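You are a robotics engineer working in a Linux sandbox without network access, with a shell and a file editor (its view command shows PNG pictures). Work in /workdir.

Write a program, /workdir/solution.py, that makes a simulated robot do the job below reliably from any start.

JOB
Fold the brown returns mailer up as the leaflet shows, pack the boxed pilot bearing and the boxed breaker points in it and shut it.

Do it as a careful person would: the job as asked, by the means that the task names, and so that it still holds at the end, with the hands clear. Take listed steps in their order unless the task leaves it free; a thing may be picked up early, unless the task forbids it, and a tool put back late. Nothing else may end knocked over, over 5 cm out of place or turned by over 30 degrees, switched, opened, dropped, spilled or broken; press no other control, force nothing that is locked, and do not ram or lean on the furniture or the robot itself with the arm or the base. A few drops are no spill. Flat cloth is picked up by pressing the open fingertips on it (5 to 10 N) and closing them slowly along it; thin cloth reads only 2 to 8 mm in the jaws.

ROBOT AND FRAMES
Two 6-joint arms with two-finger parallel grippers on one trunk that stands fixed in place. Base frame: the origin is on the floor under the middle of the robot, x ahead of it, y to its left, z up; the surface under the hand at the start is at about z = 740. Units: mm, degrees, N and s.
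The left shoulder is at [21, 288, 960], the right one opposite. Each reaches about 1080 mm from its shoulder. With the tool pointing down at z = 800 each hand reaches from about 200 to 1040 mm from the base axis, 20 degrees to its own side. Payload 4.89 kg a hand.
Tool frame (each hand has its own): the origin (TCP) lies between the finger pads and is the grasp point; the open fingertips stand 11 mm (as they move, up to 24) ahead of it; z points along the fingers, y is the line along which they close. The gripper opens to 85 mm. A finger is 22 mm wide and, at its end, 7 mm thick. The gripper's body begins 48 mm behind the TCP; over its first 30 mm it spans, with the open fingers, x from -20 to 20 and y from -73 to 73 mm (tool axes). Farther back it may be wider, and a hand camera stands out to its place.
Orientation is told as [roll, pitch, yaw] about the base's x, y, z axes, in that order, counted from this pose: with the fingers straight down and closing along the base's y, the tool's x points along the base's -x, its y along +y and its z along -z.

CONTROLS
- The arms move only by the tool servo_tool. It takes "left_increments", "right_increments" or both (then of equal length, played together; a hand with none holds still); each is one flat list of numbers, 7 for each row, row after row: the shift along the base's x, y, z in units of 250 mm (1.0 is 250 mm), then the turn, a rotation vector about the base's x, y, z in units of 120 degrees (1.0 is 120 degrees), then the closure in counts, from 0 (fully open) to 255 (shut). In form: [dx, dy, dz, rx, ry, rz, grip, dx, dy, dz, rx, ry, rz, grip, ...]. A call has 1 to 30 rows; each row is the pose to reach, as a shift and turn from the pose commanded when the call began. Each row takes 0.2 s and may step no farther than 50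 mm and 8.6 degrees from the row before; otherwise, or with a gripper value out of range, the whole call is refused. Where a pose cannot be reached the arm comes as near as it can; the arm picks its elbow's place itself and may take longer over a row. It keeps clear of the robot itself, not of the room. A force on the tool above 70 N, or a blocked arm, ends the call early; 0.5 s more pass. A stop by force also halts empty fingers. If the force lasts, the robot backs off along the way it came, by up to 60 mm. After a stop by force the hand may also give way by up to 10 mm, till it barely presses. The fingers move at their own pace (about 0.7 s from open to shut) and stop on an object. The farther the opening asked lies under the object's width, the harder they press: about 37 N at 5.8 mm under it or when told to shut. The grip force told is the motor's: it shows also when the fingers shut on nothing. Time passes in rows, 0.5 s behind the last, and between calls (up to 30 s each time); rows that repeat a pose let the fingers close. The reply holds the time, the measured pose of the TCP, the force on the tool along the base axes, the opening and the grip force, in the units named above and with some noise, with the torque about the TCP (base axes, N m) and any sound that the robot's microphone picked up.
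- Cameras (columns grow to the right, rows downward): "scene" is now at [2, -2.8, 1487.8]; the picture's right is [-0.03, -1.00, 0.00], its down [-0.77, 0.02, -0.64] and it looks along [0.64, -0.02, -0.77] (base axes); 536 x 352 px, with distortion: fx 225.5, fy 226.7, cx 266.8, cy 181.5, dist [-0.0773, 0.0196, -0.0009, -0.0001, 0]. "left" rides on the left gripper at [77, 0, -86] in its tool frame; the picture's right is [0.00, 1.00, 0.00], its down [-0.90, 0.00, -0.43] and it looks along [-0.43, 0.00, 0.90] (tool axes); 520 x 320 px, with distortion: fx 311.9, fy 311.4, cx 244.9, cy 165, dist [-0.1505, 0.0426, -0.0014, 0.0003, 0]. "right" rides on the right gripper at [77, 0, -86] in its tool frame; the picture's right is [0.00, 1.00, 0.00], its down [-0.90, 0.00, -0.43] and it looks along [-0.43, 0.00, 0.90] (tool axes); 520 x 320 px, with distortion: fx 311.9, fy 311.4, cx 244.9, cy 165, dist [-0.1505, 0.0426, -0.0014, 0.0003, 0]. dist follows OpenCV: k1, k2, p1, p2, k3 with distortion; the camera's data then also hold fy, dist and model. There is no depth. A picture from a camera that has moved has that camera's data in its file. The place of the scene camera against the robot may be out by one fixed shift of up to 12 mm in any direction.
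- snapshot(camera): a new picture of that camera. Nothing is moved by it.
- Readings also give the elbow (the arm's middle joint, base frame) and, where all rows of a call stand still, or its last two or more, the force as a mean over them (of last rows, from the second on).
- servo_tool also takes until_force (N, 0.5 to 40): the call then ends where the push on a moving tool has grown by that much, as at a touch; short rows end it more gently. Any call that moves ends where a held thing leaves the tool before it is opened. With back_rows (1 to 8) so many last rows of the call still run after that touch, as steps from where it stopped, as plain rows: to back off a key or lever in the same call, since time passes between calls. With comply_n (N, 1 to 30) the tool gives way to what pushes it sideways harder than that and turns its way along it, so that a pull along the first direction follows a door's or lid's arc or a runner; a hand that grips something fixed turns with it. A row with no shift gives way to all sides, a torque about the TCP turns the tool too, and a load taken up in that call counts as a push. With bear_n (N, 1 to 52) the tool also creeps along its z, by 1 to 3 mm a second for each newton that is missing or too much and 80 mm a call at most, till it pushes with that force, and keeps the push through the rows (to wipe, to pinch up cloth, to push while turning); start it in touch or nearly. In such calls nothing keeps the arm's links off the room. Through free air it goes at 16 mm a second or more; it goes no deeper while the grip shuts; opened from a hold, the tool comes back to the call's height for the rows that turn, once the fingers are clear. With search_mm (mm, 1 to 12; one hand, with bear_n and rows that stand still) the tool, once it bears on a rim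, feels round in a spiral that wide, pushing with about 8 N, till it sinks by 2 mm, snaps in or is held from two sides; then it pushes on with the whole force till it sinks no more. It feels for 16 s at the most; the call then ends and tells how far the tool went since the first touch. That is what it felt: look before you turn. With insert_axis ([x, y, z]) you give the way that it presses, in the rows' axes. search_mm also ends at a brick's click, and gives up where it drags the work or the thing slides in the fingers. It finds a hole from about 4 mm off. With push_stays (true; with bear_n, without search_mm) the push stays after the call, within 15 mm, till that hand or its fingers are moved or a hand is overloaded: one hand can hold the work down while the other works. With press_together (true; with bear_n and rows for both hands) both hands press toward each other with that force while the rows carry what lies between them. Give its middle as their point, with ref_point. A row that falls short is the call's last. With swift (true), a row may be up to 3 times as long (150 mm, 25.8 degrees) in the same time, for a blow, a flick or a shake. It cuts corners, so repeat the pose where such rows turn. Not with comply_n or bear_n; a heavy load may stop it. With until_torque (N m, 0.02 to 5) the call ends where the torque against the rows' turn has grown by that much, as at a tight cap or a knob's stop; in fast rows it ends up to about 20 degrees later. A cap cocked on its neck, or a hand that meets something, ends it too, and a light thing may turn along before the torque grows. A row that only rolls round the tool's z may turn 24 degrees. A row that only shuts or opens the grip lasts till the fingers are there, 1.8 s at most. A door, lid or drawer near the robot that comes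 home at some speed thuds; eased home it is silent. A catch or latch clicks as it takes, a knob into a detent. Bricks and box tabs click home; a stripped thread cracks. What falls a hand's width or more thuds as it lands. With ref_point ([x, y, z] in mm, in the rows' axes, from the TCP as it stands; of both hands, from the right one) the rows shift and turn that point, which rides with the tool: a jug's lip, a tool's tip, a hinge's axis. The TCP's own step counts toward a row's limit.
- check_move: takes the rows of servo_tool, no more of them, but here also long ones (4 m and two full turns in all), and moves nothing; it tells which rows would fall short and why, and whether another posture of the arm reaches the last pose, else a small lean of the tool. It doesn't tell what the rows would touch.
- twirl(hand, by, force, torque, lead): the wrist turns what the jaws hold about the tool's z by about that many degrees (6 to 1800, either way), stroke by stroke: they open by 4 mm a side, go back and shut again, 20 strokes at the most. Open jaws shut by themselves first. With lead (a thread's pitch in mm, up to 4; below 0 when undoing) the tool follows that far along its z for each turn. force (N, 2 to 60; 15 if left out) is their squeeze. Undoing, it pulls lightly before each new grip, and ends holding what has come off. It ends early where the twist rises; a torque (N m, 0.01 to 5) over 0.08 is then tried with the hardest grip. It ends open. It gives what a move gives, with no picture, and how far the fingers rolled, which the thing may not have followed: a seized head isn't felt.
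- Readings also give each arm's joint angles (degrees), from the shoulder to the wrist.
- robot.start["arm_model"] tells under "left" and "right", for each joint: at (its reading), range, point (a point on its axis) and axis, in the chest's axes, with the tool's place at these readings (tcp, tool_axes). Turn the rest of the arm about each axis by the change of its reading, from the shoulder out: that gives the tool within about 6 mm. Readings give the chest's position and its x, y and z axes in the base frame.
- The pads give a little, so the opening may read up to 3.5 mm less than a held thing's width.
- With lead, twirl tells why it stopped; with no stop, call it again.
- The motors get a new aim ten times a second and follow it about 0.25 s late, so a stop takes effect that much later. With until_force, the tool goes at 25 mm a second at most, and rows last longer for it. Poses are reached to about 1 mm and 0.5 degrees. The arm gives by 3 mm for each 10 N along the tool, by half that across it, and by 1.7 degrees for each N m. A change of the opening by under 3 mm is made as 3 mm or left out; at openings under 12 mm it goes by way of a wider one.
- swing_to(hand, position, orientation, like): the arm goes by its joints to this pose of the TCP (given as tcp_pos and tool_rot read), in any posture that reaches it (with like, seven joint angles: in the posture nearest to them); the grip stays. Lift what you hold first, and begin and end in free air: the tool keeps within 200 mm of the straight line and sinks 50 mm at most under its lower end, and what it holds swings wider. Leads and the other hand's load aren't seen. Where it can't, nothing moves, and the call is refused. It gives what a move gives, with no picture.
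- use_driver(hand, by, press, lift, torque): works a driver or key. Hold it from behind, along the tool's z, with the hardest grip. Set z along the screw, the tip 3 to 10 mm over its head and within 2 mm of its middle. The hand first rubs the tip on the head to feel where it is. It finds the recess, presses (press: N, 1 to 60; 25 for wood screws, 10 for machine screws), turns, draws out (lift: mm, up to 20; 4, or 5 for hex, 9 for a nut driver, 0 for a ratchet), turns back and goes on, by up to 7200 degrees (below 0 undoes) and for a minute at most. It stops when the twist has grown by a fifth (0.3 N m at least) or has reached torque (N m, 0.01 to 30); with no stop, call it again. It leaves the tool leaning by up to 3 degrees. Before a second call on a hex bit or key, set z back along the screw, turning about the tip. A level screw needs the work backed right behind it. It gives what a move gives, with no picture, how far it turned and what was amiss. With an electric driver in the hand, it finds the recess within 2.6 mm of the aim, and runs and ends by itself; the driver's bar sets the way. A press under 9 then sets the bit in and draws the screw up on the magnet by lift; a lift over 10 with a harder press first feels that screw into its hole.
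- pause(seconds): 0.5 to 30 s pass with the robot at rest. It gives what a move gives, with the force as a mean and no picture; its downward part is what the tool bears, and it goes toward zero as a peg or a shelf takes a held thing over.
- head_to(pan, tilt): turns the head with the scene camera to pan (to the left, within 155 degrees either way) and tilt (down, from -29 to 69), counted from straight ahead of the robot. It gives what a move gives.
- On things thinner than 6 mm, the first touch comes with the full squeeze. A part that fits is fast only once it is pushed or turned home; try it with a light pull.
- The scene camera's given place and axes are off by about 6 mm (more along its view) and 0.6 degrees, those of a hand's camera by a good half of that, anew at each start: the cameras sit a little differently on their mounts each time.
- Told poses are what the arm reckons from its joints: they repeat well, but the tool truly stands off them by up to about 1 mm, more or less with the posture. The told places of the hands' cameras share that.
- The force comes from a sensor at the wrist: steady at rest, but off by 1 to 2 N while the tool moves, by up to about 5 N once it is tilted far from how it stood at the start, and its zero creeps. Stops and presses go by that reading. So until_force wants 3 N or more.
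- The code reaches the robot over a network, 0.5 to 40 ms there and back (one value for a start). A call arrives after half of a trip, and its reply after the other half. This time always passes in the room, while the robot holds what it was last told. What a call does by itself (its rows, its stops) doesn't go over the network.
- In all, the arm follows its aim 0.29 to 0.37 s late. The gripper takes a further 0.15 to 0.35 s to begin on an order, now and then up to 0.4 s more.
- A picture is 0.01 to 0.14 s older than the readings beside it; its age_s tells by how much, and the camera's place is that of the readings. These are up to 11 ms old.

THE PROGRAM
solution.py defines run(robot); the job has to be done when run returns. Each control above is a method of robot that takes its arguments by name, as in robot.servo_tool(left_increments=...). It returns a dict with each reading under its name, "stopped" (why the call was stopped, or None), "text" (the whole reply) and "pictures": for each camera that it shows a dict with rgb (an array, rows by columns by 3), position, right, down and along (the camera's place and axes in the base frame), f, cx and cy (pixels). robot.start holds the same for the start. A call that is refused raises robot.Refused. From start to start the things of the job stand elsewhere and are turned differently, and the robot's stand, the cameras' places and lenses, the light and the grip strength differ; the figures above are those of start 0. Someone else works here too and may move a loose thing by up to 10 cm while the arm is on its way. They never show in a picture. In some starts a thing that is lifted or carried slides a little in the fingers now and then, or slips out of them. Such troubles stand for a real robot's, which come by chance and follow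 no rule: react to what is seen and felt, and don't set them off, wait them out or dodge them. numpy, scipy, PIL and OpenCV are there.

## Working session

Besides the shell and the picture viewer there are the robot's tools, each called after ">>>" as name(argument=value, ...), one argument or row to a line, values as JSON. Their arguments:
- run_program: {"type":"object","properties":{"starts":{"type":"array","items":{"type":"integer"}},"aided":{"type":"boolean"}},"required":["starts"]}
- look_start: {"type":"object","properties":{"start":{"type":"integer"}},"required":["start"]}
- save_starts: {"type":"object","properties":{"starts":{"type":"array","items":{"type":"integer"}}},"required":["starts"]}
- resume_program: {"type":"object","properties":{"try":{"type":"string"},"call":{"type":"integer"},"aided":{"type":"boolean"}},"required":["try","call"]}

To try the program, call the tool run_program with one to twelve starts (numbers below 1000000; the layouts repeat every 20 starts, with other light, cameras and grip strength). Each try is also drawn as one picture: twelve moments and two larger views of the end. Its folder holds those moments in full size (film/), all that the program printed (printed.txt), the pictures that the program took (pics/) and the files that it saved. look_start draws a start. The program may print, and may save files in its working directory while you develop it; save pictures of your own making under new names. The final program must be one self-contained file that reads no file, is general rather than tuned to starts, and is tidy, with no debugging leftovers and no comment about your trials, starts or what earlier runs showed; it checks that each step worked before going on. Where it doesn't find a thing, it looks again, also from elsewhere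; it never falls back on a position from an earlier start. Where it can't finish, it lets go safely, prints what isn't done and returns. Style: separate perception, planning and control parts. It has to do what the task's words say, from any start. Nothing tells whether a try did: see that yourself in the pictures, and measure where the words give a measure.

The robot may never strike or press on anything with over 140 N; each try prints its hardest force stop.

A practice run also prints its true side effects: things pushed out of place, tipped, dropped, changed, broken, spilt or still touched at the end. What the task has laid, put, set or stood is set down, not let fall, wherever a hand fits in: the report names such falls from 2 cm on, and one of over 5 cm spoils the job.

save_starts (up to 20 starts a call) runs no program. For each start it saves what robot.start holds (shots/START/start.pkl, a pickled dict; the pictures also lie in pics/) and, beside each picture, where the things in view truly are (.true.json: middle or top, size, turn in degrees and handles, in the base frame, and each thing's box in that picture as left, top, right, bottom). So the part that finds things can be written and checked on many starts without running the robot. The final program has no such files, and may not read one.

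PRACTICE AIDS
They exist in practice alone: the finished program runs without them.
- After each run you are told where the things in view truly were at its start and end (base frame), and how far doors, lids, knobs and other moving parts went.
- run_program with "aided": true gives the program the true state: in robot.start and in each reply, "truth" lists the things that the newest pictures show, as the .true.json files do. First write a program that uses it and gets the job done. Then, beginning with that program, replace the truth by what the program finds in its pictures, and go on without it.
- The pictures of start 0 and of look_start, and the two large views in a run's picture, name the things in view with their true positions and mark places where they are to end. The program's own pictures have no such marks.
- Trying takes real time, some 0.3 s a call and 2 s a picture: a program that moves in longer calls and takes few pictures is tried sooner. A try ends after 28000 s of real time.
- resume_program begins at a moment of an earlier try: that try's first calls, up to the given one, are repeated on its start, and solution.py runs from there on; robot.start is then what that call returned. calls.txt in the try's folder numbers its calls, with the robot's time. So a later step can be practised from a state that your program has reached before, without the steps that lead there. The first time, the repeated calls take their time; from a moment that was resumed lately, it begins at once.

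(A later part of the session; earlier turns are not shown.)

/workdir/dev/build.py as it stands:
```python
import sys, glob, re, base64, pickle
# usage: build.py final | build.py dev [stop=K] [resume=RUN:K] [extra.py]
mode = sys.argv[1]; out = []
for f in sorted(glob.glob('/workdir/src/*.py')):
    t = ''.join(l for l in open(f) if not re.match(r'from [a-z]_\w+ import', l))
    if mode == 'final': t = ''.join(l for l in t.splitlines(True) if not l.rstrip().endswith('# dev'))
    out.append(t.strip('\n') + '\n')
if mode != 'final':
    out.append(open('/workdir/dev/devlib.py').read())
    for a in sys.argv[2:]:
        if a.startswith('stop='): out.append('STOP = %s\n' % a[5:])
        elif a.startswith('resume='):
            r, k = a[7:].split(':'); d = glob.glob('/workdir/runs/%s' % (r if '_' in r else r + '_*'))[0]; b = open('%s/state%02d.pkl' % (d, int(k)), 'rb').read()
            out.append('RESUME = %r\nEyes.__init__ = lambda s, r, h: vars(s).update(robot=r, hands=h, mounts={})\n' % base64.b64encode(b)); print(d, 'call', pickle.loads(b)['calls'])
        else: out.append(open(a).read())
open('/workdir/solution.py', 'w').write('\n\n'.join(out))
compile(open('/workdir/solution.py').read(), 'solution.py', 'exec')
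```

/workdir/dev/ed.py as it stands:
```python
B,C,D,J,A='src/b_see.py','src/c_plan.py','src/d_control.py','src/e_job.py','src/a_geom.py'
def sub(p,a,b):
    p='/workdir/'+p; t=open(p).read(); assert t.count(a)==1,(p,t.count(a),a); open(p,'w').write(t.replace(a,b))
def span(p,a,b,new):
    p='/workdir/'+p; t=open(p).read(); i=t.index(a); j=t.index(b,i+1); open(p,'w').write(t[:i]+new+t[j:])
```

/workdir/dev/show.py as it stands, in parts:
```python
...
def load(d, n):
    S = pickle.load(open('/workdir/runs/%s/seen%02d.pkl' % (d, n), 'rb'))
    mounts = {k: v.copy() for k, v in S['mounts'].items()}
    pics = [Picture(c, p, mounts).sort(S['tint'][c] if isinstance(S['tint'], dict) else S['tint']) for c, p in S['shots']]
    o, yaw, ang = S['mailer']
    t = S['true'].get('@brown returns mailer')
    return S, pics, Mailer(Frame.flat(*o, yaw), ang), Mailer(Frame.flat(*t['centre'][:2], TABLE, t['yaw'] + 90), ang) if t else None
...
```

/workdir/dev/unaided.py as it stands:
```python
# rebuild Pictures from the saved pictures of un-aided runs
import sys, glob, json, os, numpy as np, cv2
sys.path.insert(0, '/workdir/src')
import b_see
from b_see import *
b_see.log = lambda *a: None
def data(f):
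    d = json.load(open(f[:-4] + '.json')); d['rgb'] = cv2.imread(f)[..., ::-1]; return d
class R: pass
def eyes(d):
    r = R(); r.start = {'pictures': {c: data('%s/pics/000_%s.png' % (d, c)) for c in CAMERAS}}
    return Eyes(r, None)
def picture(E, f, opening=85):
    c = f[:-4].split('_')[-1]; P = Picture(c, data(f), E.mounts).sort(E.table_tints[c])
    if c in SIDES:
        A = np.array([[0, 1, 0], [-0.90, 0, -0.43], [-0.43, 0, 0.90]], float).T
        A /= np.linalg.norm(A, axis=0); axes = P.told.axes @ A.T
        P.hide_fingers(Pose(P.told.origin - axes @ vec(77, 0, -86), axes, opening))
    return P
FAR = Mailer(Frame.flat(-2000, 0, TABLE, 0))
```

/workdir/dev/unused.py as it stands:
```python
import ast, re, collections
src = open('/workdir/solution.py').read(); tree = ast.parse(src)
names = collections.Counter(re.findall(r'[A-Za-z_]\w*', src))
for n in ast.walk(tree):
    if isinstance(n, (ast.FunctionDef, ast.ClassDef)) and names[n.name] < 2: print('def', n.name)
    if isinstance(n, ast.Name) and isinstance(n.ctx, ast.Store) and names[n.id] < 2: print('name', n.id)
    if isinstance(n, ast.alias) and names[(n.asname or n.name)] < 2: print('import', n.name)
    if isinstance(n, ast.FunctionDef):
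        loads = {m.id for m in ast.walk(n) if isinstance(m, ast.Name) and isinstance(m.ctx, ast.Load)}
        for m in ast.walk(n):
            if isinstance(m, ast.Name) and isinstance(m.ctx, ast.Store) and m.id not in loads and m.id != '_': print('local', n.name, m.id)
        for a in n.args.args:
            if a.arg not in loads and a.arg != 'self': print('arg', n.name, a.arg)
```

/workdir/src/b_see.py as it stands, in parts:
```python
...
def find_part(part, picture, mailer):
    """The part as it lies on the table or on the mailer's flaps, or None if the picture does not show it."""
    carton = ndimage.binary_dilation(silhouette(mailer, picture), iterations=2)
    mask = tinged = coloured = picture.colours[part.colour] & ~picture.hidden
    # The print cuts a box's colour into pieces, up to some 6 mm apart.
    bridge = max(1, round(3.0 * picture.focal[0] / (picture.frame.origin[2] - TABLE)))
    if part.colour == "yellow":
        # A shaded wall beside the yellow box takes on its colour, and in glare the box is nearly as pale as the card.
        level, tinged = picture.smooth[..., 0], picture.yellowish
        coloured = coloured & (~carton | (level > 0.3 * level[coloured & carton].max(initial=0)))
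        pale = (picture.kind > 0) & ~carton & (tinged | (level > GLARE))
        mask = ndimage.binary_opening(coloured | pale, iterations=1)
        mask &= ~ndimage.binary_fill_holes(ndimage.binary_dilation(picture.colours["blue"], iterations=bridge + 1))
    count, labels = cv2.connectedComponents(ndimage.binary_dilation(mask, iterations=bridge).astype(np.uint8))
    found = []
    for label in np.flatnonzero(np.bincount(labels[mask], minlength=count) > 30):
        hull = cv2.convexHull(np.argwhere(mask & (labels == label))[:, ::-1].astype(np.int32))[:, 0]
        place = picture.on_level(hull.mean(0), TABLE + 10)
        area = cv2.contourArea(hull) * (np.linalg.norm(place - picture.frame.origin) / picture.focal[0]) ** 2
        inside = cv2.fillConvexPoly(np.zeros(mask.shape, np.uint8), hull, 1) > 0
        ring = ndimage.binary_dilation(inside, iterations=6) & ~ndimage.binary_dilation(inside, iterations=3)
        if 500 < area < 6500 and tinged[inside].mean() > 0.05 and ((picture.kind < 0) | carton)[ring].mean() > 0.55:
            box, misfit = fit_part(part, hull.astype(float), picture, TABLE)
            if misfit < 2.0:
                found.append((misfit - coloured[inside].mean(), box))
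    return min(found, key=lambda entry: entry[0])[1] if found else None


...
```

View /tmp/a.png

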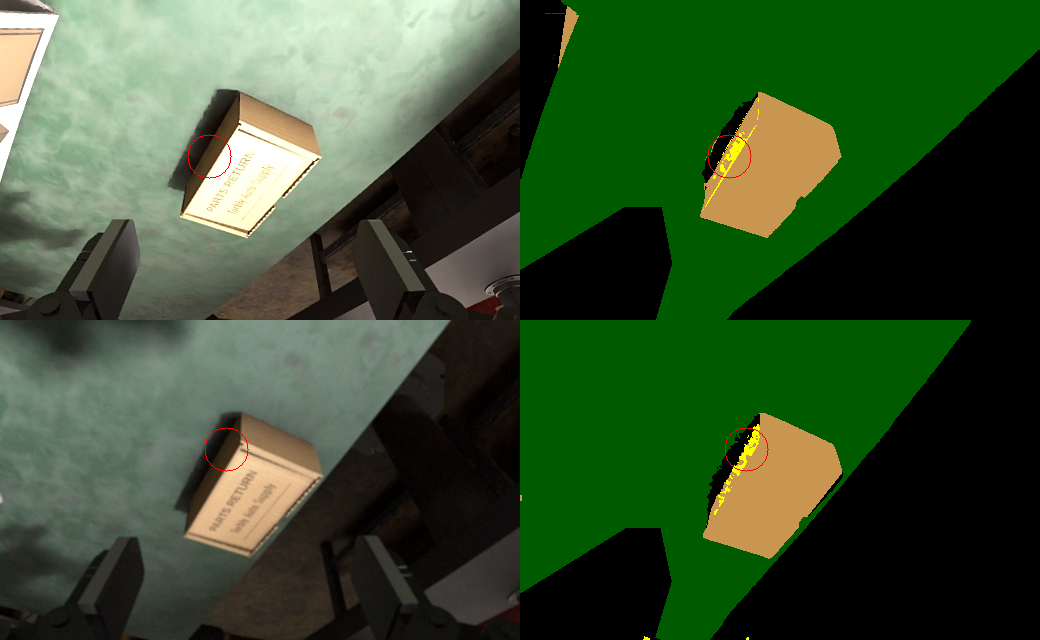

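```bash
cd /workdir && python3 - <<'E'
import sys; sys.path.insert(0,'dev')
from ed import *
sub(B,"(level > 0.3 * level[coloured & carton].max(initial=0)))","(level > max(50, 0.3 * level[coloured & carton].max(initial=0))))")
E
python3 dev/stress.py /tmp/stress_new.pkl 095 087 083 079;  python3 dev/parts2.py 071 096; python3 - <<'E'
import pickle,os
R=pickle.load(open('/tmp/stress_new.pkl','rb'))
# peek pictures taken before the points were picked must never show them
by={}
for r in R: by.setdefault(os.path.dirname(r[0]),[]).append(r)
fp=n=miss=m=0
for d,Q in by.items():
    firstnear=min(r[0] for r in Q if r[1]=='near' and r[3]=='yellow' and r[4] and any(q[0]<r[0] and q[1]=='peek' for q in Q)) if any(r[1]=='near' and r[3]=='yellow' and r[4] and any(q[0]<r[0] and q[1]=='peek' for q in Q) for r in Q) else None
    if not firstnear: continue
    last=max(r[0] for r in Q if r[1]=='peek')
    for r in Q:
        if r[1]=='peek' and r[3]=='yellow':
            if r[0]<firstnear: n+=1; fp+=bool(r[4])
            elif r[0]==last and r[2]>=.75: m+=1; miss+=not r[4]
print('false',fp,'of',n,'missed',miss,'of',m)
E
```

```text
hover blue  0.55:  92 (off 0, new 0) 0.75:  92 (off 0, new 0) 1.00:  92 (off 0, new 0) 1.15:  92 (off 0, new 0) 1.30:  92 (off 0, new 0) 1.50:  92 (off 0, new 0)
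hover yellow  0.55:  96 (off 0, new 0) 0.75:  97 (off 0, new 0) 1.00:  97 (off 0, new 0) 1.15:  95 (off 0, new 0) 1.30:  88 (off 0, new 0) 1.50:  87 (off 0, new 0)
near blue  0.55:  82 (off 0, new 0) 0.75:  82 (off 0, new 0) 1.00:  82 (off 0, new 0) 1.15:  82 (off 0, new 0) 1.30:  82 (off 0, new 0) 1.50:  82 (off 0, new 0)
near yellow  0.55:  66 (off 0, new 0) 0.75:  80 (off 0, new 0) 1.00:  81 (off 0, new 0) 1.15:  81 (off 0, new 0) 1.30:  81 (off 0, new 0) 1.50:  81 (off 0, new 0)
peek blue  0.55:  80 (off 0, new 0) 0.75:  86 (off 0, new 0) 1.00:  88 (off 0, new 0) 1.15:  88 (off 0, new 0) 1.30:  86 (off 0, new 0) 1.50:  84 (off 0, new 0)
peek yellow  0.55:  59 (off 0, new 0) 0.75:  59 (off 0, new 0) 1.00:  59 (off 0, new 0) 1.15:  59 (off 0, new 0) 1.30:  59 (off 0, new 0) 1.50:  58 (off 0, new 0)
yellow scene n 337 in view 323 right 182 rough 66 false 0
yellow hand n 486 in view 242 right 156 rough 23 false 1
blue scene n 337 in view 323 right 195 rough 28 false 0
blue hand n 486 in view 247 right 152 rough 15 false 0
false 0 of 228 missed 1 of 175
```

```bash
cd /workdir && python3 dev/build.py final && python3 dev/unused.py; awk 'length>120 {print FILENAME": "FNR}' solution.py; grep -n "# dev\|log(\|truth\|open(" solution.py; cp solution.py dev/final_097.py; rm -rf dev/src_097; cp -r src dev/src_097; wc -l solution.py
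```

```text
local search_mailer row
local search_mailer row
325:        logs = np.log(self.smooth + 4.0)
1882 solution.py
```

>>> run_program(
  starts=[268,269,270,271,272,273,274,275,276,277,278,279],
  aided=false,
)

```text
start 268: the program ran to its end; ended at 508 s after 315 calls; force stops 0; side effects: none; picture: runs/097_start268/film.png
truly, at the start (base frame, mm): brown returns mailer middle [616.0, -164.0, 741.0], turned -121.0 degrees; boxed pilot bearing middle [681.0, 229.0, 749.0], turned 14.0 degrees; brown returns mailer inside top [619.0, -166.0, 743.0], turned -121.0 degrees; boxed breaker points middle [638.0, -425.0, 749.0], turned 63.0 degrees; brown returns mailer right inner wall middle [520.0, -326.0, 741.0], turned to -0.0 degrees (shut 90.0, open 0.0); brown returns mailer right wall top middle [537.0, -297.0, 741.0], turned to -0.0 degrees (shut 90.0, open 0.0); brown returns mailer right outer wall middle [555.0, -267.0, 741.0], turned to -0.0 degrees (shut 90.0, open 0.0); brown returns mailer right back ear middle [631.0, -298.0, 741.0], turned to 0.0 degrees (shut 90.0, open 0.0); brown returns mailer left front ear middle [600.0, -29.0, 741.0], turned to -0.0 degrees (shut 90.0, open 0.0); brown returns mailer right front ear middle [491.0, -215.0, 741.0], turned to -0.0 degrees (shut 90.0, open 0.0); brown returns mailer left inner wall middle [712.0, -1.0, 741.0], turned to -0.0 degrees (shut 90.0, open 0.0); brown returns mailer left wall top middle [695.0, -30.0, 741.0], turned to -0.0 degrees (shut 90.0, open 0.0); brown returns mailer right lid wing middle [706.0, -333.0, 741.0], turned to 0.0 degrees (shut 90.0, open 0.0); brown returns mailer left outer wall middle [677.0, -60.0, 741.0], turned to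 -0.0 degrees (shut 90.0, open 0.0); brown returns mailer front wall middle [545.0, -121.0, 741.0], turned to 0.0 degrees (shut 90.0, open 0.0); brown returns mailer back wall middle [687.0, -206.0, 741.0], turned to -0.0 degrees (shut 90.0, open 0.0)
truly, at the end (base frame, mm): brown returns mailer left wall top middle [571.0, 91.0, 804.0], turned to 92.5 degrees (shut 90.0, open 0.0); brown returns mailer right wall top middle [570.0, -79.0, 804.0], turned to 92.2 degrees (shut 90.0, open 0.0); brown returns mailer left lid wing middle [572.0, 83.0, 779.0], turned to 89.8 degrees (shut 90.0, open 0.0); brown returns mailer right lid wing middle [572.0, -71.0, 779.0], turned to 89.3 degrees (shut 90.0, open 0.0); brown returns mailer left outer wall middle [571.0, 95.0, 773.0], turned to 89.6 degrees (shut 90.0, open 0.0); brown returns mailer left inner wall middle [571.0, 88.0, 774.0], turned to 86.9 degrees (shut 90.0, open 0.0); brown returns mailer right outer wall middle [570.0, -82.0, 773.0], turned to 89.6 degrees (shut 90.0, open 0.0); brown returns mailer right inner wall middle [570.0, -75.0, 774.0], turned to 87.2 degrees (shut 90.0, open 0.0); brown returns mailer lid middle [571.0, 6.0, 802.0], turned to 91.5 degrees (shut 90.0, open 0.0); brown returns mailer back wall middle [621.0, 6.0, 773.0], turned to 91.1 degrees (shut 90.0, open 0.0); brown returns mailer front wall middle [519.0, 6.0, 773.0], turned to 89.2 degrees (shut 90.0, open 0.0); mailer leaflet middle [1016.0, -25.0, 873.0], turned -78.0 degrees
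truly, parts that move: brown returns mailer right inner wall turns from 90 (shut) to 0 (open) degrees: -0 at the start, -0.4 to 110.5 on the way, 87.2 at the end; brown returns mailer right wall top turns from 90 (shut) to 0 (open) degrees: -0 at the start, -0 to 99.1 on the way, 92.2 at the end; brown returns mailer right outer wall turns from 90 (shut) to 0 (open) degrees: -0 at the start, -0 to 90.4 on the way, 89.6 at the end; brown returns mailer right back ear turns from 90 (shut) to 0 (open) degrees: 0 at the start, -54.1 to 162.7 on the way, 89.4 at the end; brown returns mailer left front ear turns from 90 (shut) to 0 (open) degrees: -0 at the start, -0 to 171.3 on the way, 89.4 at the end; brown returns mailer right front ear turns from 90 (shut) to 0 (open) degrees: -0 at the start, -0 to 170 on the way, 89.4 at the end; brown returns mailer left inner wall turns from 90 (shut) to 0 (open) degrees: -0 at the start, -0 to 109.7 on the way, 86.9 at the end; brown returns mailer left wall top turns from 90 (shut) to 0 (open) degrees: -0 at the start, -0 to 98.4 on the way, 92.5 at the end
Could not pack the boxed breaker points: the part slipped out
The mailer is folded, packed and shut.

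start 269: the program ran to its end; ended at 465 s after 285 calls; force stops 0; side effects: none; picture: runs/097_start269/film.png
truly, at the start (base frame, mm): brown returns mailer middle [626.0, 7.0, 741.0], turned -147.0 degrees; boxed pilot bearing middle [691.0, 300.0, 749.0], turned 33.0 degrees; brown returns mailer inside top [628.0, 4.0, 743.0], turned -147.0 degrees; boxed breaker points middle [707.0, -319.0, 749.0], turned -25.0 degrees; brown returns mailer right lid wing middle [631.0, -185.0, 741.0], turned to 0.0 degrees (shut 90.0, open 0.0); brown returns mailer right back ear middle [580.0, -120.0, 741.0], turned to 0.0 degrees (shut 90.0, open 0.0); brown returns mailer tuck flap middle [757.0, -196.0, 741.0], turned to -0.0 degrees (shut 90.0, open 0.0); brown returns mailer lid middle [715.0, -131.0, 741.0], turned to -0.0 degrees (shut 90.0, open 0.0); brown returns mailer back wall middle [671.0, -62.0, 741.0], turned to -0.0 degrees (shut 90.0, open 0.0); brown returns mailer left front ear middle [672.0, 134.0, 741.0], turned to -0.0 degrees (shut 90.0, open 0.0); brown returns mailer right outer wall middle [525.0, -58.0, 741.0], turned to -0.0 degrees (shut 90.0, open 0.0); brown returns mailer right wall top middle [496.0, -77.0, 741.0], turned to -0.0 degrees (shut 90.0, open 0.0); brown returns mailer front wall middle [581.0, 77.0, 741.0], turned to 0.0 degrees (shut 90.0, open 0.0); brown returns mailer right inner wall middle [467.0, -95.0, 741.0], turned to -0.0 degrees (shut 90.0, open 0.0); brown returns mailer left lid wing middle [799.0, -76.0, 741.0], turned to 0.0 degrees (shut 90.0, open 0.0); brown returns mailer left outer wall middle [726.0, 73.0, 741.0], turned to -0.0 degrees (shut 90.0, open 0.0)
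truly, at the end (base frame, mm): brown returns mailer left wall top middle [579.0, 85.0, 804.0], turned to 92.6 degrees (shut 90.0, open 0.0); brown returns mailer right wall top middle [572.0, -86.0, 804.0], turned to 92.0 degrees (shut 90.0, open 0.0); brown returns mailer left lid wing middle [580.0, 76.0, 779.0], turned to 89.7 degrees (shut 90.0, open 0.0); brown returns mailer right lid wing middle [574.0, -78.0, 779.0], turned to 89.6 degrees (shut 90.0, open 0.0); brown returns mailer left outer wall middle [579.0, 88.0, 773.0], turned to 89.6 degrees (shut 90.0, open 0.0); brown returns mailer right outer wall middle [572.0, -89.0, 773.0], turned to 89.6 degrees (shut 90.0, open 0.0); brown returns mailer left inner wall middle [579.0, 81.0, 774.0], turned to 86.8 degrees (shut 90.0, open 0.0); brown returns mailer right inner wall middle [572.0, -82.0, 774.0], turned to 87.3 degrees (shut 90.0, open 0.0); brown returns mailer lid middle [576.0, -1.0, 802.0], turned to 91.5 degrees (shut 90.0, open 0.0); brown returns mailer back wall middle [626.0, -3.0, 773.0], turned to 91.1 degrees (shut 90.0, open 0.0); brown returns mailer front wall middle [524.0, 2.0, 773.0], turned to 89.3 degrees (shut 90.0, open 0.0); mailer leaflet middle [1058.0, 149.0, 873.0], turned -85.0 degrees
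truly, parts that move: brown returns mailer right lid wing turns from 90 (shut) to 0 (open) degrees: 0 at the start, 0 to 167.6 on the way, 89.6 at the end; brown returns mailer right back ear turns from 90 (shut) to 0 (open) degrees: 0 at the start, -49.1 to 160.2 on the way, 89.4 at the end; brown returns mailer tuck flap turns from 90 (shut) to 0 (open) degrees: -0 at the start, -0.1 to 121.5 on the way, 88.1 at the end; brown returns mailer lid turns from 90 (shut) to 0 (open) degrees: -0 at the start, -32.1 to 91.5 on the way, 91.5 at the end; brown returns mailer back wall turns from 90 (shut) to 0 (open) degrees: -0 at the start, -0 to 153.5 on the way, 91.1 at the end; brown returns mailer left front ear turns from 90 (shut) to 0 (open) degrees: -0 at the start, -0 to 167 on the way, 89.4 at the end; brown returns mailer right outer wall turns from 90 (shut) to 0 (open) degrees: -0 at the start, -0.4 to 90.4 on the way, 89.6 at the end; brown returns mailer right wall top turns from 90 (shut) to 0 (open) degrees: -0 at the start, -0 to 98.2 on the way, 92 at the end
The mailer is folded, packed and shut.

start 270: the program ran to its end; ended at 506 s after 291 calls; force stops 0; side effects: none; picture: runs/097_start270/film.png
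truly, at the start (base frame, mm): brown returns mailer middle [687.0, -89.0, 741.0], turned -141.0 degrees; boxed pilot bearing middle [778.0, 253.0, 749.0], turned 79.0 degrees; brown returns mailer inside top [689.0, -92.0, 743.0], turned -141.0 degrees; boxed breaker points middle [728.0, -390.0, 749.0], turned 15.0 degrees; brown returns mailer front wall middle [634.0, -25.0, 741.0], turned to 0.0 degrees (shut 90.0, open 0.0); brown returns mailer left front ear middle [719.0, 42.0, 741.0], turned to -0.0 degrees (shut 90.0, open 0.0); brown returns mailer right front ear middle [552.0, -94.0, 741.0], turned to -0.0 degrees (shut 90.0, open 0.0); brown returns mailer left outer wall middle [780.0, -13.0, 741.0], turned to -0.0 degrees (shut 90.0, open 0.0)
truly, at the end (base frame, mm): brown returns mailer left wall top middle [595.0, 89.0, 804.0], turned to 92.5 degrees (shut 90.0, open 0.0); brown returns mailer right wall top middle [593.0, -81.0, 804.0], turned to 92.1 degrees (shut 90.0, open 0.0); brown returns mailer left lid wing middle [596.0, 81.0, 779.0], turned to 89.2 degrees (shut 90.0, open 0.0); brown returns mailer right lid wing middle [595.0, -74.0, 779.0], turned to 89.1 degrees (shut 90.0, open 0.0); brown returns mailer left outer wall middle [595.0, 92.0, 773.0], turned to 89.6 degrees (shut 90.0, open 0.0); brown returns mailer right outer wall middle [593.0, -85.0, 773.0], turned to 89.6 degrees (shut 90.0, open 0.0); brown returns mailer left inner wall middle [595.0, 85.0, 774.0], turned to 86.9 degrees (shut 90.0, open 0.0); brown returns mailer right inner wall middle [593.0, -78.0, 774.0], turned to 87.2 degrees (shut 90.0, open 0.0); brown returns mailer lid middle [594.0, 4.0, 802.0], turned to 91.5 degrees (shut 90.0, open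 0.0); brown returns mailer back wall middle [645.0, 3.0, 773.0], turned to 91.1 degrees (shut 90.0, open 0.0); brown returns mailer front wall middle [542.0, 4.0, 773.0], turned to 89.3 degrees (shut 90.0, open 0.0)
truly, parts that move: brown returns mailer front wall turns from 90 (shut) to 0 (open) degrees: 0 at the start, 0 to 89.8 on the way, 89.3 at the end; brown returns mailer left front ear turns from 90 (shut) to 0 (open) degrees: -0 at the start, -0 to 172 on the way, 89.4 at the end; brown returns mailer right front ear turns from 90 (shut) to 0 (open) degrees: -0 at the start, -0 to 172 on the way, 89.4 at the end; brown returns mailer left outer wall turns from 90 (shut) to 0 (open) degrees: -0 at the start, -0 to 90.4 on the way, 89.6 at the end; brown returns mailer right lid wing turns from 90 (shut) to 0 (open) degrees: 0 at the start, 0 to 165 on the way, 89.1 at the end; brown returns mailer right back ear turns from 90 (shut) to 0 (open) degrees: 0 at the start, -54 to 161.6 on the way, 89.5 at the end; brown returns mailer left wall top turns from 90 (shut) to 0 (open) degrees: -0 at the start, -0 to 98.3 on the way, 92.5 at the end; brown returns mailer lid turns from 90 (shut) to 0 (open) degrees: -0 at the start, -32.9 to 91.5 on the way, 91.5 at the end
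The mailer is folded, packed and shut.

start 271: the program ran to its end; ended at 512 s after 312 calls; force stops 0; side effects: none; picture: runs/097_start271/film.png
truly, at the start (base frame, mm): brown returns mailer middle [680.0, 132.0, 741.0], turned -51.0 degrees; boxed pilot bearing middle [717.0, 385.0, 749.0], turned 145.0 degrees; brown returns mailer inside top [683.0, 135.0, 743.0], turned -51.0 degrees; boxed breaker points middle [696.0, -237.0, 749.0], turned 108.0 degrees; brown returns mailer left inner wall middle [561.0, 279.0, 741.0], turned to -0.0 degrees (shut 90.0, open 0.0); brown returns mailer left wall top middle [583.0, 253.0, 741.0], turned to -0.0 degrees (shut 90.0, open 0.0); brown returns mailer left back ear middle [676.0, 267.0, 741.0], turned to 0.0 degrees (shut 90.0, open 0.0); brown returns mailer left outer wall middle [605.0, 226.0, 741.0], turned to -0.0 degrees (shut 90.0, open 0.0); brown returns mailer left lid wing middle [745.0, 314.0, 741.0], turned to 0.0 degrees (shut 90.0, open 0.0); brown returns mailer left front ear middle [549.0, 165.0, 741.0], turned to -0.0 degrees (shut 90.0, open 0.0); brown returns mailer back wall middle [745.0, 185.0, 741.0], turned to -0.0 degrees (shut 90.0, open 0.0); brown returns mailer lid middle [808.0, 236.0, 741.0], turned to -0.0 degrees (shut 90.0, open 0.0); brown returns mailer right front ear middle [684.0, -2.0, 741.0], turned to -0.0 degrees (shut 90.0, open 0.0); brown returns mailer front wall middle [616.0, 80.0, 741.0], turned to 0.0 degrees (shut 90.0, open 0.0); brown returns mailer tuck flap middle [868.0, 285.0, 741.0], turned to -0.0 degrees (shut 90.0, open 0.0); brown returns mailer right back ear middle [811.0, 100.0, 741.0], turned to 0.0 degrees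 (shut 90.0, open 0.0)
truly, at the end (base frame, mm): brown returns mailer right wall top middle [574.0, -84.0, 804.0], turned to 91.5 degrees (shut 90.0, open 0.0); brown returns mailer left wall top middle [569.0, 86.0, 804.0], turned to 92.5 degrees (shut 90.0, open 0.0); brown returns mailer right lid wing middle [576.0, -76.0, 779.0], turned to 89.3 degrees (shut 90.0, open 0.0); brown returns mailer left lid wing middle [571.0, 78.0, 779.0], turned to 90.2 degrees (shut 90.0, open 0.0); brown returns mailer right outer wall middle [574.0, -87.0, 773.0], turned to 89.6 degrees (shut 90.0, open 0.0); brown returns mailer left outer wall middle [569.0, 90.0, 773.0], turned to 89.6 degrees (shut 90.0, open 0.0); brown returns mailer right inner wall middle [574.0, -80.0, 774.0], turned to 87.8 degrees (shut 90.0, open 0.0); brown returns mailer left inner wall middle [569.0, 83.0, 774.0], turned to 86.9 degrees (shut 90.0, open 0.0); brown returns mailer lid middle [572.0, 1.0, 802.0], turned to 91.5 degrees (shut 90.0, open 0.0); brown returns mailer back wall middle [623.0, 3.0, 773.0], turned to 91.1 degrees (shut 90.0, open 0.0); brown returns mailer front wall middle [520.0, 0.0, 773.0], turned to 89.3 degrees (shut 90.0, open 0.0)
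truly, parts that move: brown returns mailer left inner wall turns from 90 (shut) to 0 (open) degrees: -0 at the start, -0.1 to 109.2 on the way, 86.9 at the end; brown returns mailer left wall top turns from 90 (shut) to 0 (open) degrees: -0 at the start, -0 to 99 on the way, 92.5 at the end; brown returns mailer left back ear turns from 90 (shut) to 0 (open) degrees: 0 at the start, -50.7 to 161.6 on the way, 89.4 at the end; brown returns mailer left outer wall turns from 90 (shut) to 0 (open) degrees: -0 at the start, -0 to 90.4 on the way, 89.6 at the end; brown returns mailer left lid wing turns from 90 (shut) to 0 (open) degrees: 0 at the start, 0 to 169.1 on the way, 90.2 at the end; brown returns mailer left front ear turns from 90 (shut) to 0 (open) degrees: -0 at the start, -0 to 170.2 on the way, 89.5 at the end; brown returns mailer back wall turns from 90 (shut) to 0 (open) degrees: -0 at the start, -0 to 154.6 on the way, 91.1 at the end; brown returns mailer lid turns from 90 (shut) to 0 (open) degrees: -0 at the start, -31.3 to 91.5 on the way, 91.5 at the end
The mailer is folded, packed and shut.

start 272: the program ran to its end; ended at 479 s after 280 calls; force stops 0; side effects: none; picture: runs/097_start272/film.png
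truly, at the start (base frame, mm): brown returns mailer middle [690.0, -28.0, 741.0], turned -60.0 degrees; boxed pilot bearing middle [730.0, 229.0, 749.0], turned 158.0 degrees; brown returns mailer inside top [693.0, -26.0, 743.0], turned -60.0 degrees; boxed breaker points middle [724.0, -306.0, 749.0], turned 77.0 degrees; brown returns mailer left inner wall middle [595.0, 135.0, 741.0], turned to -0.0 degrees (shut 90.0, open 0.0); brown returns mailer left wall top middle [612.0, 106.0, 741.0], turned to -0.0 degrees (shut 90.0, open 0.0); brown returns mailer left outer wall middle [630.0, 76.0, 741.0], turned to -0.0 degrees (shut 90.0, open 0.0); brown returns mailer left front ear middle [565.0, 24.0, 741.0], turned to -0.0 degrees (shut 90.0, open 0.0); brown returns mailer left back ear middle [706.0, 106.0, 741.0], turned to 0.0 degrees (shut 90.0, open 0.0); brown returns mailer left lid wing middle [782.0, 141.0, 741.0], turned to 0.0 degrees (shut 90.0, open 0.0); brown returns mailer right front ear middle [673.0, -162.0, 741.0], turned to -0.0 degrees (shut 90.0, open 0.0); brown returns mailer front wall middle [618.0, -70.0, 741.0], turned to 0.0 degrees (shut 90.0, open 0.0); brown returns mailer back wall middle [762.0, 13.0, 741.0], turned to -0.0 degrees (shut 90.0, open 0.0); brown returns mailer lid middle [832.0, 54.0, 741.0], turned to -0.0 degrees (shut 90.0, open 0.0); brown returns mailer right outer wall middle [750.0, -132.0, 741.0], turned to -0.0 degrees (shut 90.0, open 0.0); brown returns mailer right wall top middle [767.0, -162.0, 741.0], turned to -0.0 degrees (shut 90.0, open 0.0)
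truly, at the end (base frame, mm): brown returns mailer left wall top middle [578.0, 85.0, 804.0], turned to 92.4 degrees (shut 90.0, open 0.0); brown returns mailer right wall top middle [566.0, -85.0, 804.0], turned to 91.4 degrees (shut 90.0, open 0.0); brown returns mailer left lid wing middle [579.0, 77.0, 779.0], turned to 89.7 degrees (shut 90.0, open 0.0); brown returns mailer right lid wing middle [568.0, -77.0, 779.0], turned to 90.1 degrees (shut 90.0, open 0.0); brown returns mailer left outer wall middle [578.0, 89.0, 773.0], turned to 89.6 degrees (shut 90.0, open 0.0); brown returns mailer left inner wall middle [578.0, 81.0, 774.0], turned to 87.0 degrees (shut 90.0, open 0.0); brown returns mailer right outer wall middle [566.0, -88.0, 773.0], turned to 89.6 degrees (shut 90.0, open 0.0); brown returns mailer right inner wall middle [566.0, -81.0, 774.0], turned to 87.9 degrees (shut 90.0, open 0.0); brown returns mailer lid middle [572.0, 0.0, 802.0], turned to 91.5 degrees (shut 90.0, open 0.0); brown returns mailer back wall middle [623.0, -3.0, 773.0], turned to 91.1 degrees (shut 90.0, open 0.0); brown returns mailer front wall middle [520.0, 4.0, 773.0], turned to 89.2 degrees (shut 90.0, open 0.0); mailer leaflet middle [1070.0, 89.0, 873.0], turned -81.0 degrees
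truly, parts that move: brown returns mailer left inner wall turns from 90 (shut) to 0 (open) degrees: -0 at the start, -0 to 109.6 on the way, 87 at the end; brown returns mailer left wall top turns from 90 (shut) to 0 (open) degrees: -0 at the start, -0 to 98.2 on the way, 92.4 at the end; brown returns mailer left outer wall turns from 90 (shut) to 0 (open) degrees: -0 at the start, -0 to 90.4 on the way, 89.6 at the end; brown returns mailer left front ear turns from 90 (shut) to 0 (open) degrees: -0 at the start, -0 to 167.9 on the way, 89.4 at the end; brown returns mailer left back ear turns from 90 (shut) to 0 (open) degrees: 0 at the start, -49.9 to 162.6 on the way, 89.4 at the end; brown returns mailer left lid wing turns from 90 (shut) to 0 (open) degrees: 0 at the start, 0 to 168.1 on the way, 89.7 at the end; brown returns mailer right front ear turns from 90 (shut) to 0 (open) degrees: -0 at the start, -0 to 172 on the way, 89.5 at the end; brown returns mailer front wall turns from 90 (shut) to 0 (open) degrees: 0 at the start, 0 to 90 on the way, 89.2 at the end
The mailer is folded, packed and shut.

start 273: the program ran to its end; ended at 485 s after 288 calls; force stops 0; side effects: none; picture: runs/097_start273/film.png
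truly, at the start (base frame, mm): brown returns mailer middle [524.0, -52.0, 741.0], turned -113.0 degrees; boxed pilot bearing middle [629.0, 281.0, 749.0], turned 53.0 degrees; brown returns mailer inside top [528.0, -54.0, 743.0], turned -113.0 degrees; boxed breaker points middle [570.0, -309.0, 749.0], turned -2.0 degrees; brown returns mailer right lid wing middle [637.0, -208.0, 741.0], turned to 0.0 degrees (shut 90.0, open 0.0); brown returns mailer right back ear middle [558.0, -183.0, 741.0], turned to 0.0 degrees (shut 90.0, open 0.0); brown returns mailer left inner wall middle [597.0, 122.0, 741.0], turned to -0.0 degrees (shut 90.0, open 0.0); brown returns mailer left wall top middle [584.0, 90.0, 741.0], turned to -0.0 degrees (shut 90.0, open 0.0); brown returns mailer right inner wall middle [451.0, -226.0, 741.0], turned to -0.0 degrees (shut 90.0, open 0.0); brown returns mailer left front ear middle [490.0, 78.0, 741.0], turned to -0.0 degrees (shut 90.0, open 0.0); brown returns mailer left outer wall middle [570.0, 58.0, 741.0], turned to -0.0 degrees (shut 90.0, open 0.0); brown returns mailer right wall top middle [464.0, -195.0, 741.0], turned to -0.0 degrees (shut 90.0, open 0.0); brown returns mailer right outer wall middle [478.0, -163.0, 741.0], turned to -0.0 degrees (shut 90.0, open 0.0); brown returns mailer left back ear middle [641.0, 15.0, 741.0], turned to 0.0 degrees (shut 90.0, open 0.0); brown returns mailer front wall middle [448.0, -20.0, 741.0], turned to 0.0 degrees (shut 90.0, open 0.0); brown returns mailer lid middle [676.0, -116.0, 741.0], turned to -0.0 degrees (shut 90.0, open 0.0)
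truly, at the end (base frame, mm): brown returns mailer left wall top middle [579.0, 87.0, 804.0], turned to 92.4 degrees (shut 90.0, open 0.0); brown returns mailer right wall top middle [571.0, -83.0, 804.0], turned to 92.1 degrees (shut 90.0, open 0.0); brown returns mailer left lid wing middle [580.0, 79.0, 779.0], turned to 89.2 degrees (shut 90.0, open 0.0); brown returns mailer left outer wall middle [579.0, 91.0, 773.0], turned to 89.6 degrees (shut 90.0, open 0.0); brown returns mailer right lid wing middle [573.0, -75.0, 779.0], turned to 89.5 degrees (shut 90.0, open 0.0); brown returns mailer left inner wall middle [579.0, 83.0, 774.0], turned to 87.0 degrees (shut 90.0, open 0.0); brown returns mailer right outer wall middle [571.0, -86.0, 773.0], turned to 89.6 degrees (shut 90.0, open 0.0); brown returns mailer right inner wall middle [571.0, -79.0, 774.0], turned to 87.3 degrees (shut 90.0, open 0.0); brown returns mailer lid middle [575.0, 2.0, 802.0], turned to 91.5 degrees (shut 90.0, open 0.0); brown returns mailer back wall middle [626.0, 0.0, 773.0], turned to 91.1 degrees (shut 90.0, open 0.0); brown returns mailer front wall middle [523.0, 5.0, 773.0], turned to 89.2 degrees (shut 90.0, open 0.0); mailer leaflet middle [966.0, -1.0, 873.0], turned -101.0 degrees
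truly, parts that move: brown returns mailer right lid wing turns from 90 (shut) to 0 (open) degrees: 0 at the start, 0 to 167.5 on the way, 89.5 at the end; brown returns mailer right back ear turns from 90 (shut) to 0 (open) degrees: 0 at the start, -47.4 to 160.7 on the way, 89.4 at the end; brown returns mailer left inner wall turns from 90 (shut) to 0 (open) degrees: -0 at the start, -0 to 108.5 on the way, 87 at the end; brown returns mailer left wall top turns from 90 (shut) to 0 (open) degrees: -0 at the start, -0 to 98.3 on the way, 92.4 at the end; brown returns mailer right inner wall turns from 90 (shut) to 0 (open) degrees: -0 at the start, -0.3 to 108.9 on the way, 87.3 at the end; brown returns mailer left front ear turns from 90 (shut) to 0 (open) degrees: -0 at the start, -0 to 169.6 on the way, 89.4 at the end; brown returns mailer left outer wall turns from 90 (shut) to 0 (open) degrees: -0 at the start, -0 to 90.4 on the way, 89.6 at the end; brown returns mailer right wall top turns from 90 (shut) to 0 (open) degrees: -0 at the start, -0 to 98.5 on the way, 92.1 at the end
The mailer is folded, packed and shut.

start 274: the program ran to its end; ended at 483 s after 292 calls; force stops 0; side effects: none; picture: runs/097_start274/film.png
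truly, at the start (base frame, mm): brown returns mailer middle [492.0, 24.0, 741.0], turned -108.0 degrees; boxed pilot bearing middle [566.0, 336.0, 749.0], turned 123.0 degrees; brown returns mailer inside top [496.0, 23.0, 743.0], turned -108.0 degrees; boxed breaker points middle [625.0, -239.0, 749.0], turned -26.0 degrees; brown returns mailer right lid wing middle [616.0, -122.0, 741.0], turned to 0.0 degrees (shut 90.0, open 0.0); brown returns mailer right back ear middle [536.0, -103.0, 741.0], turned to 0.0 degrees (shut 90.0, open 0.0); brown returns mailer lid middle [648.0, -27.0, 741.0], turned to -0.0 degrees (shut 90.0, open 0.0); brown returns mailer tuck flap middle [722.0, -51.0, 741.0], turned to -0.0 degrees (shut 90.0, open 0.0); brown returns mailer right wall top middle [443.0, -123.0, 741.0], turned to -0.0 degrees (shut 90.0, open 0.0); brown returns mailer right outer wall middle [454.0, -90.0, 741.0], turned to -0.0 degrees (shut 90.0, open 0.0); brown returns mailer back wall middle [571.0, -2.0, 741.0], turned to -0.0 degrees (shut 90.0, open 0.0); brown returns mailer right inner wall middle [433.0, -155.0, 741.0], turned to -0.0 degrees (shut 90.0, open 0.0); brown returns mailer left inner wall middle [551.0, 204.0, 741.0], turned to -0.0 degrees (shut 90.0, open 0.0); brown returns mailer left wall top middle [540.0, 171.0, 741.0], turned to -0.0 degrees (shut 90.0, open 0.0); brown returns mailer left lid wing middle [679.0, 68.0, 741.0], turned to 0.0 degrees (shut 90.0, open 0.0); brown returns mailer right front ear middle [381.0, -52.0, 741.0], turned to -0.0 degrees (shut 90.0, open 0.0)
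truly, at the end (base frame, mm): brown returns mailer left wall top middle [572.0, 86.0, 804.0], turned to 92.5 degrees (shut 90.0, open 0.0); brown returns mailer right wall top middle [570.0, -84.0, 804.0], turned to 92.5 degrees (shut 90.0, open 0.0); brown returns mailer left lid wing middle [574.0, 78.0, 779.0], turned to 89.4 degrees (shut 90.0, open 0.0); brown returns mailer right lid wing middle [572.0, -76.0, 779.0], turned to 89.5 degrees (shut 90.0, open 0.0); brown returns mailer left outer wall middle [572.0, 90.0, 773.0], turned to 89.6 degrees (shut 90.0, open 0.0); brown returns mailer right outer wall middle [570.0, -87.0, 773.0], turned to 89.6 degrees (shut 90.0, open 0.0); brown returns mailer left inner wall middle [572.0, 83.0, 774.0], turned to 86.8 degrees (shut 90.0, open 0.0); brown returns mailer right inner wall middle [570.0, -80.0, 774.0], turned to 86.8 degrees (shut 90.0, open 0.0); brown returns mailer lid middle [572.0, 1.0, 802.0], turned to 91.5 degrees (shut 90.0, open 0.0); brown returns mailer back wall middle [622.0, 1.0, 773.0], turned to 91.1 degrees (shut 90.0, open 0.0); brown returns mailer front wall middle [519.0, 2.0, 773.0], turned to 89.3 degrees (shut 90.0, open 0.0); mailer leaflet middle [959.0, 88.0, 873.0], turned -78.0 degrees
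truly, parts that move: brown returns mailer right lid wing turns from 90 (shut) to 0 (open) degrees: 0 at the start, 0 to 167.7 on the way, 89.5 at the end; brown returns mailer right back ear turns from 90 (shut) to 0 (open) degrees: 0 at the start, -56.8 to 159.9 on the way, 89.4 at the end; brown returns mailer lid turns from 90 (shut) to 0 (open) degrees: -0 at the start, -32.2 to 91.5 on the way, 91.5 at the end; brown returns mailer tuck flap turns from 90 (shut) to 0 (open) degrees: -0 at the start, -0.7 to 116.6 on the way, 88.1 at the end; brown returns mailer right wall top turns from 90 (shut) to 0 (open) degrees: -0 at the start, -0 to 98.4 on the way, 92.5 at the end; brown returns mailer right outer wall turns from 90 (shut) to 0 (open) degrees: -0 at the start, -0.9 to 90.4 on the way, 89.6 at the end; brown returns mailer back wall turns from 90 (shut) to 0 (open) degrees: -0 at the start, -0 to 155.8 on the way, 91.1 at the end; brown returns mailer right inner wall turns from 90 (shut) to 0 (open) degrees: -0 at the start, -0.2 to 108.7 on the way, 86.8 at the end
The mailer is folded, packed and shut.

start 275: the program ran to its end; ended at 447 s after 269 calls; force stops 0; side effects: none; picture: runs/097_start275/film.png
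truly, at the start (base frame, mm): brown returns mailer middle [577.0, -28.0, 741.0], turned -81.0 degrees; boxed pilot bearing middle [700.0, 332.0, 749.0], turned 51.0 degrees; brown returns mailer inside top [581.0, -28.0, 743.0], turned -81.0 degrees; boxed breaker points middle [668.0, -335.0, 749.0], turned 153.0 degrees; brown returns mailer right inner wall middle [608.0, -215.0, 741.0], turned to -0.0 degrees (shut 90.0, open 0.0); brown returns mailer left inner wall middle [546.0, 158.0, 741.0], turned to -0.0 degrees (shut 90.0, open 0.0); brown returns mailer left wall top middle [551.0, 124.0, 741.0], turned to -0.0 degrees (shut 90.0, open 0.0); brown returns mailer right wall top middle [602.0, -181.0, 741.0], turned to -0.0 degrees (shut 90.0, open 0.0); brown returns mailer left back ear middle [640.0, 91.0, 741.0], turned to 0.0 degrees (shut 90.0, open 0.0); brown returns mailer left lid wing middle [722.0, 97.0, 741.0], turned to 0.0 degrees (shut 90.0, open 0.0); brown returns mailer left outer wall middle [557.0, 90.0, 741.0], turned to -0.0 degrees (shut 90.0, open 0.0); brown returns mailer right outer wall middle [596.0, -147.0, 741.0], turned to -0.0 degrees (shut 90.0, open 0.0); brown returns mailer right back ear middle [675.0, -121.0, 741.0], turned to 0.0 degrees (shut 90.0, open 0.0); brown returns mailer right front ear middle [514.0, -148.0, 741.0], turned to -0.0 degrees (shut 90.0, open 0.0); brown returns mailer right lid wing middle [755.0, -100.0, 741.0], turned to 0.0 degrees (shut 90.0, open 0.0); brown returns mailer left front ear middle [479.0, 64.0, 741.0], turned to -0.0 degrees (shut 90.0, open 0.0)
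truly, at the end (base frame, mm): brown returns mailer left wall top middle [575.0, 91.0, 804.0], turned to 92.3 degrees (shut 90.0, open 0.0); brown returns mailer right wall top middle [570.0, -79.0, 804.0], turned to 92.4 degrees (shut 90.0, open 0.0); brown returns mailer left lid wing middle [577.0, 83.0, 779.0], turned to 90.2 degrees (shut 90.0, open 0.0); brown returns mailer right lid wing middle [572.0, -71.0, 779.0], turned to 89.7 degrees (shut 90.0, open 0.0); brown returns mailer left outer wall middle [575.0, 95.0, 773.0], turned to 89.6 degrees (shut 90.0, open 0.0); brown returns mailer right outer wall middle [570.0, -82.0, 773.0], turned to 89.6 degrees (shut 90.0, open 0.0); brown returns mailer left inner wall middle [575.0, 88.0, 774.0], turned to 87.0 degrees (shut 90.0, open 0.0); brown returns mailer right inner wall middle [570.0, -75.0, 774.0], turned to 86.9 degrees (shut 90.0, open 0.0); brown returns mailer lid middle [573.0, 6.0, 802.0], turned to 91.5 degrees (shut 90.0, open 0.0); brown returns mailer back wall middle [624.0, 5.0, 773.0], turned to 91.1 degrees (shut 90.0, open 0.0); brown returns mailer front wall middle [521.0, 8.0, 773.0], turned to 89.2 degrees (shut 90.0, open 0.0)
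truly, parts that move: brown returns mailer right inner wall turns from 90 (shut) to 0 (open) degrees: -0 at the start, -0.3 to 109.6 on the way, 86.9 at the end; brown returns mailer left inner wall turns from 90 (shut) to 0 (open) degrees: -0 at the start, -0.1 to 109.9 on the way, 87 at the end; brown returns mailer left wall top turns from 90 (shut) to 0 (open) degrees: -0 at the start, -0 to 98.4 on the way, 92.3 at the end; brown returns mailer right wall top turns from 90 (shut) to 0 (open) degrees: -0 at the start, -0 to 99.2 on the way, 92.4 at the end; brown returns mailer left back ear turns from 90 (shut) to 0 (open) degrees: 0 at the start, -51.8 to 162 on the way, 89.4 at the end; brown returns mailer left lid wing turns from 90 (shut) to 0 (open) degrees: 0 at the start, 0 to 168.8 on the way, 90.2 at the end; brown returns mailer left outer wall turns from 90 (shut) to 0 (open) degrees: -0 at the start, -0 to 90.4 on the way, 89.6 at the end; brown returns mailer right outer wall turns from 90 (shut) to 0 (open) degrees: -0 at the start, -0 to 90.4 on the way, 89.6 at the end
The mailer is folded, packed and shut.

start 276: the program ran to its end; ended at 485 s after 282 calls; force stops 0; side effects: none; picture: runs/097_start276/film.png
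truly, at the start (base frame, mm): brown returns mailer middle [495.0, 93.0, 741.0], turned -110.0 degrees; boxed pilot bearing middle [621.0, 462.0, 749.0], turned 70.0 degrees; brown returns mailer inside top [499.0, 92.0, 743.0], turned -110.0 degrees; boxed breaker points middle [625.0, -217.0, 749.0], turned -151.0 degrees; brown returns mailer left inner wall middle [559.0, 271.0, 741.0], turned to -0.0 degrees (shut 90.0, open 0.0); brown returns mailer right lid wing middle [616.0, -57.0, 741.0], turned to 0.0 degrees (shut 90.0, open 0.0); brown returns mailer right back ear middle [535.0, -36.0, 741.0], turned to 0.0 degrees (shut 90.0, open 0.0); brown returns mailer left wall top middle [547.0, 239.0, 741.0], turned to -0.0 degrees (shut 90.0, open 0.0); brown returns mailer right inner wall middle [431.0, -85.0, 741.0], turned to -0.0 degrees (shut 90.0, open 0.0); brown returns mailer left outer wall middle [535.0, 206.0, 741.0], turned to -0.0 degrees (shut 90.0, open 0.0); brown returns mailer right wall top middle [442.0, -53.0, 741.0], turned to -0.0 degrees (shut 90.0, open 0.0); brown returns mailer lid middle [650.0, 37.0, 741.0], turned to -0.0 degrees (shut 90.0, open 0.0); brown returns mailer right outer wall middle [454.0, -20.0, 741.0], turned to -0.0 degrees (shut 90.0, open 0.0); brown returns mailer tuck flap middle [723.0, 11.0, 741.0], turned to -0.0 degrees (shut 90.0, open 0.0); brown returns mailer left front ear middle [454.0, 222.0, 741.0], turned to -0.0 degrees (shut 90.0, open 0.0); brown returns mailer left back ear middle [608.0, 167.0, 741.0], turned to 0.0 degrees (shut 90.0, open 0.0)
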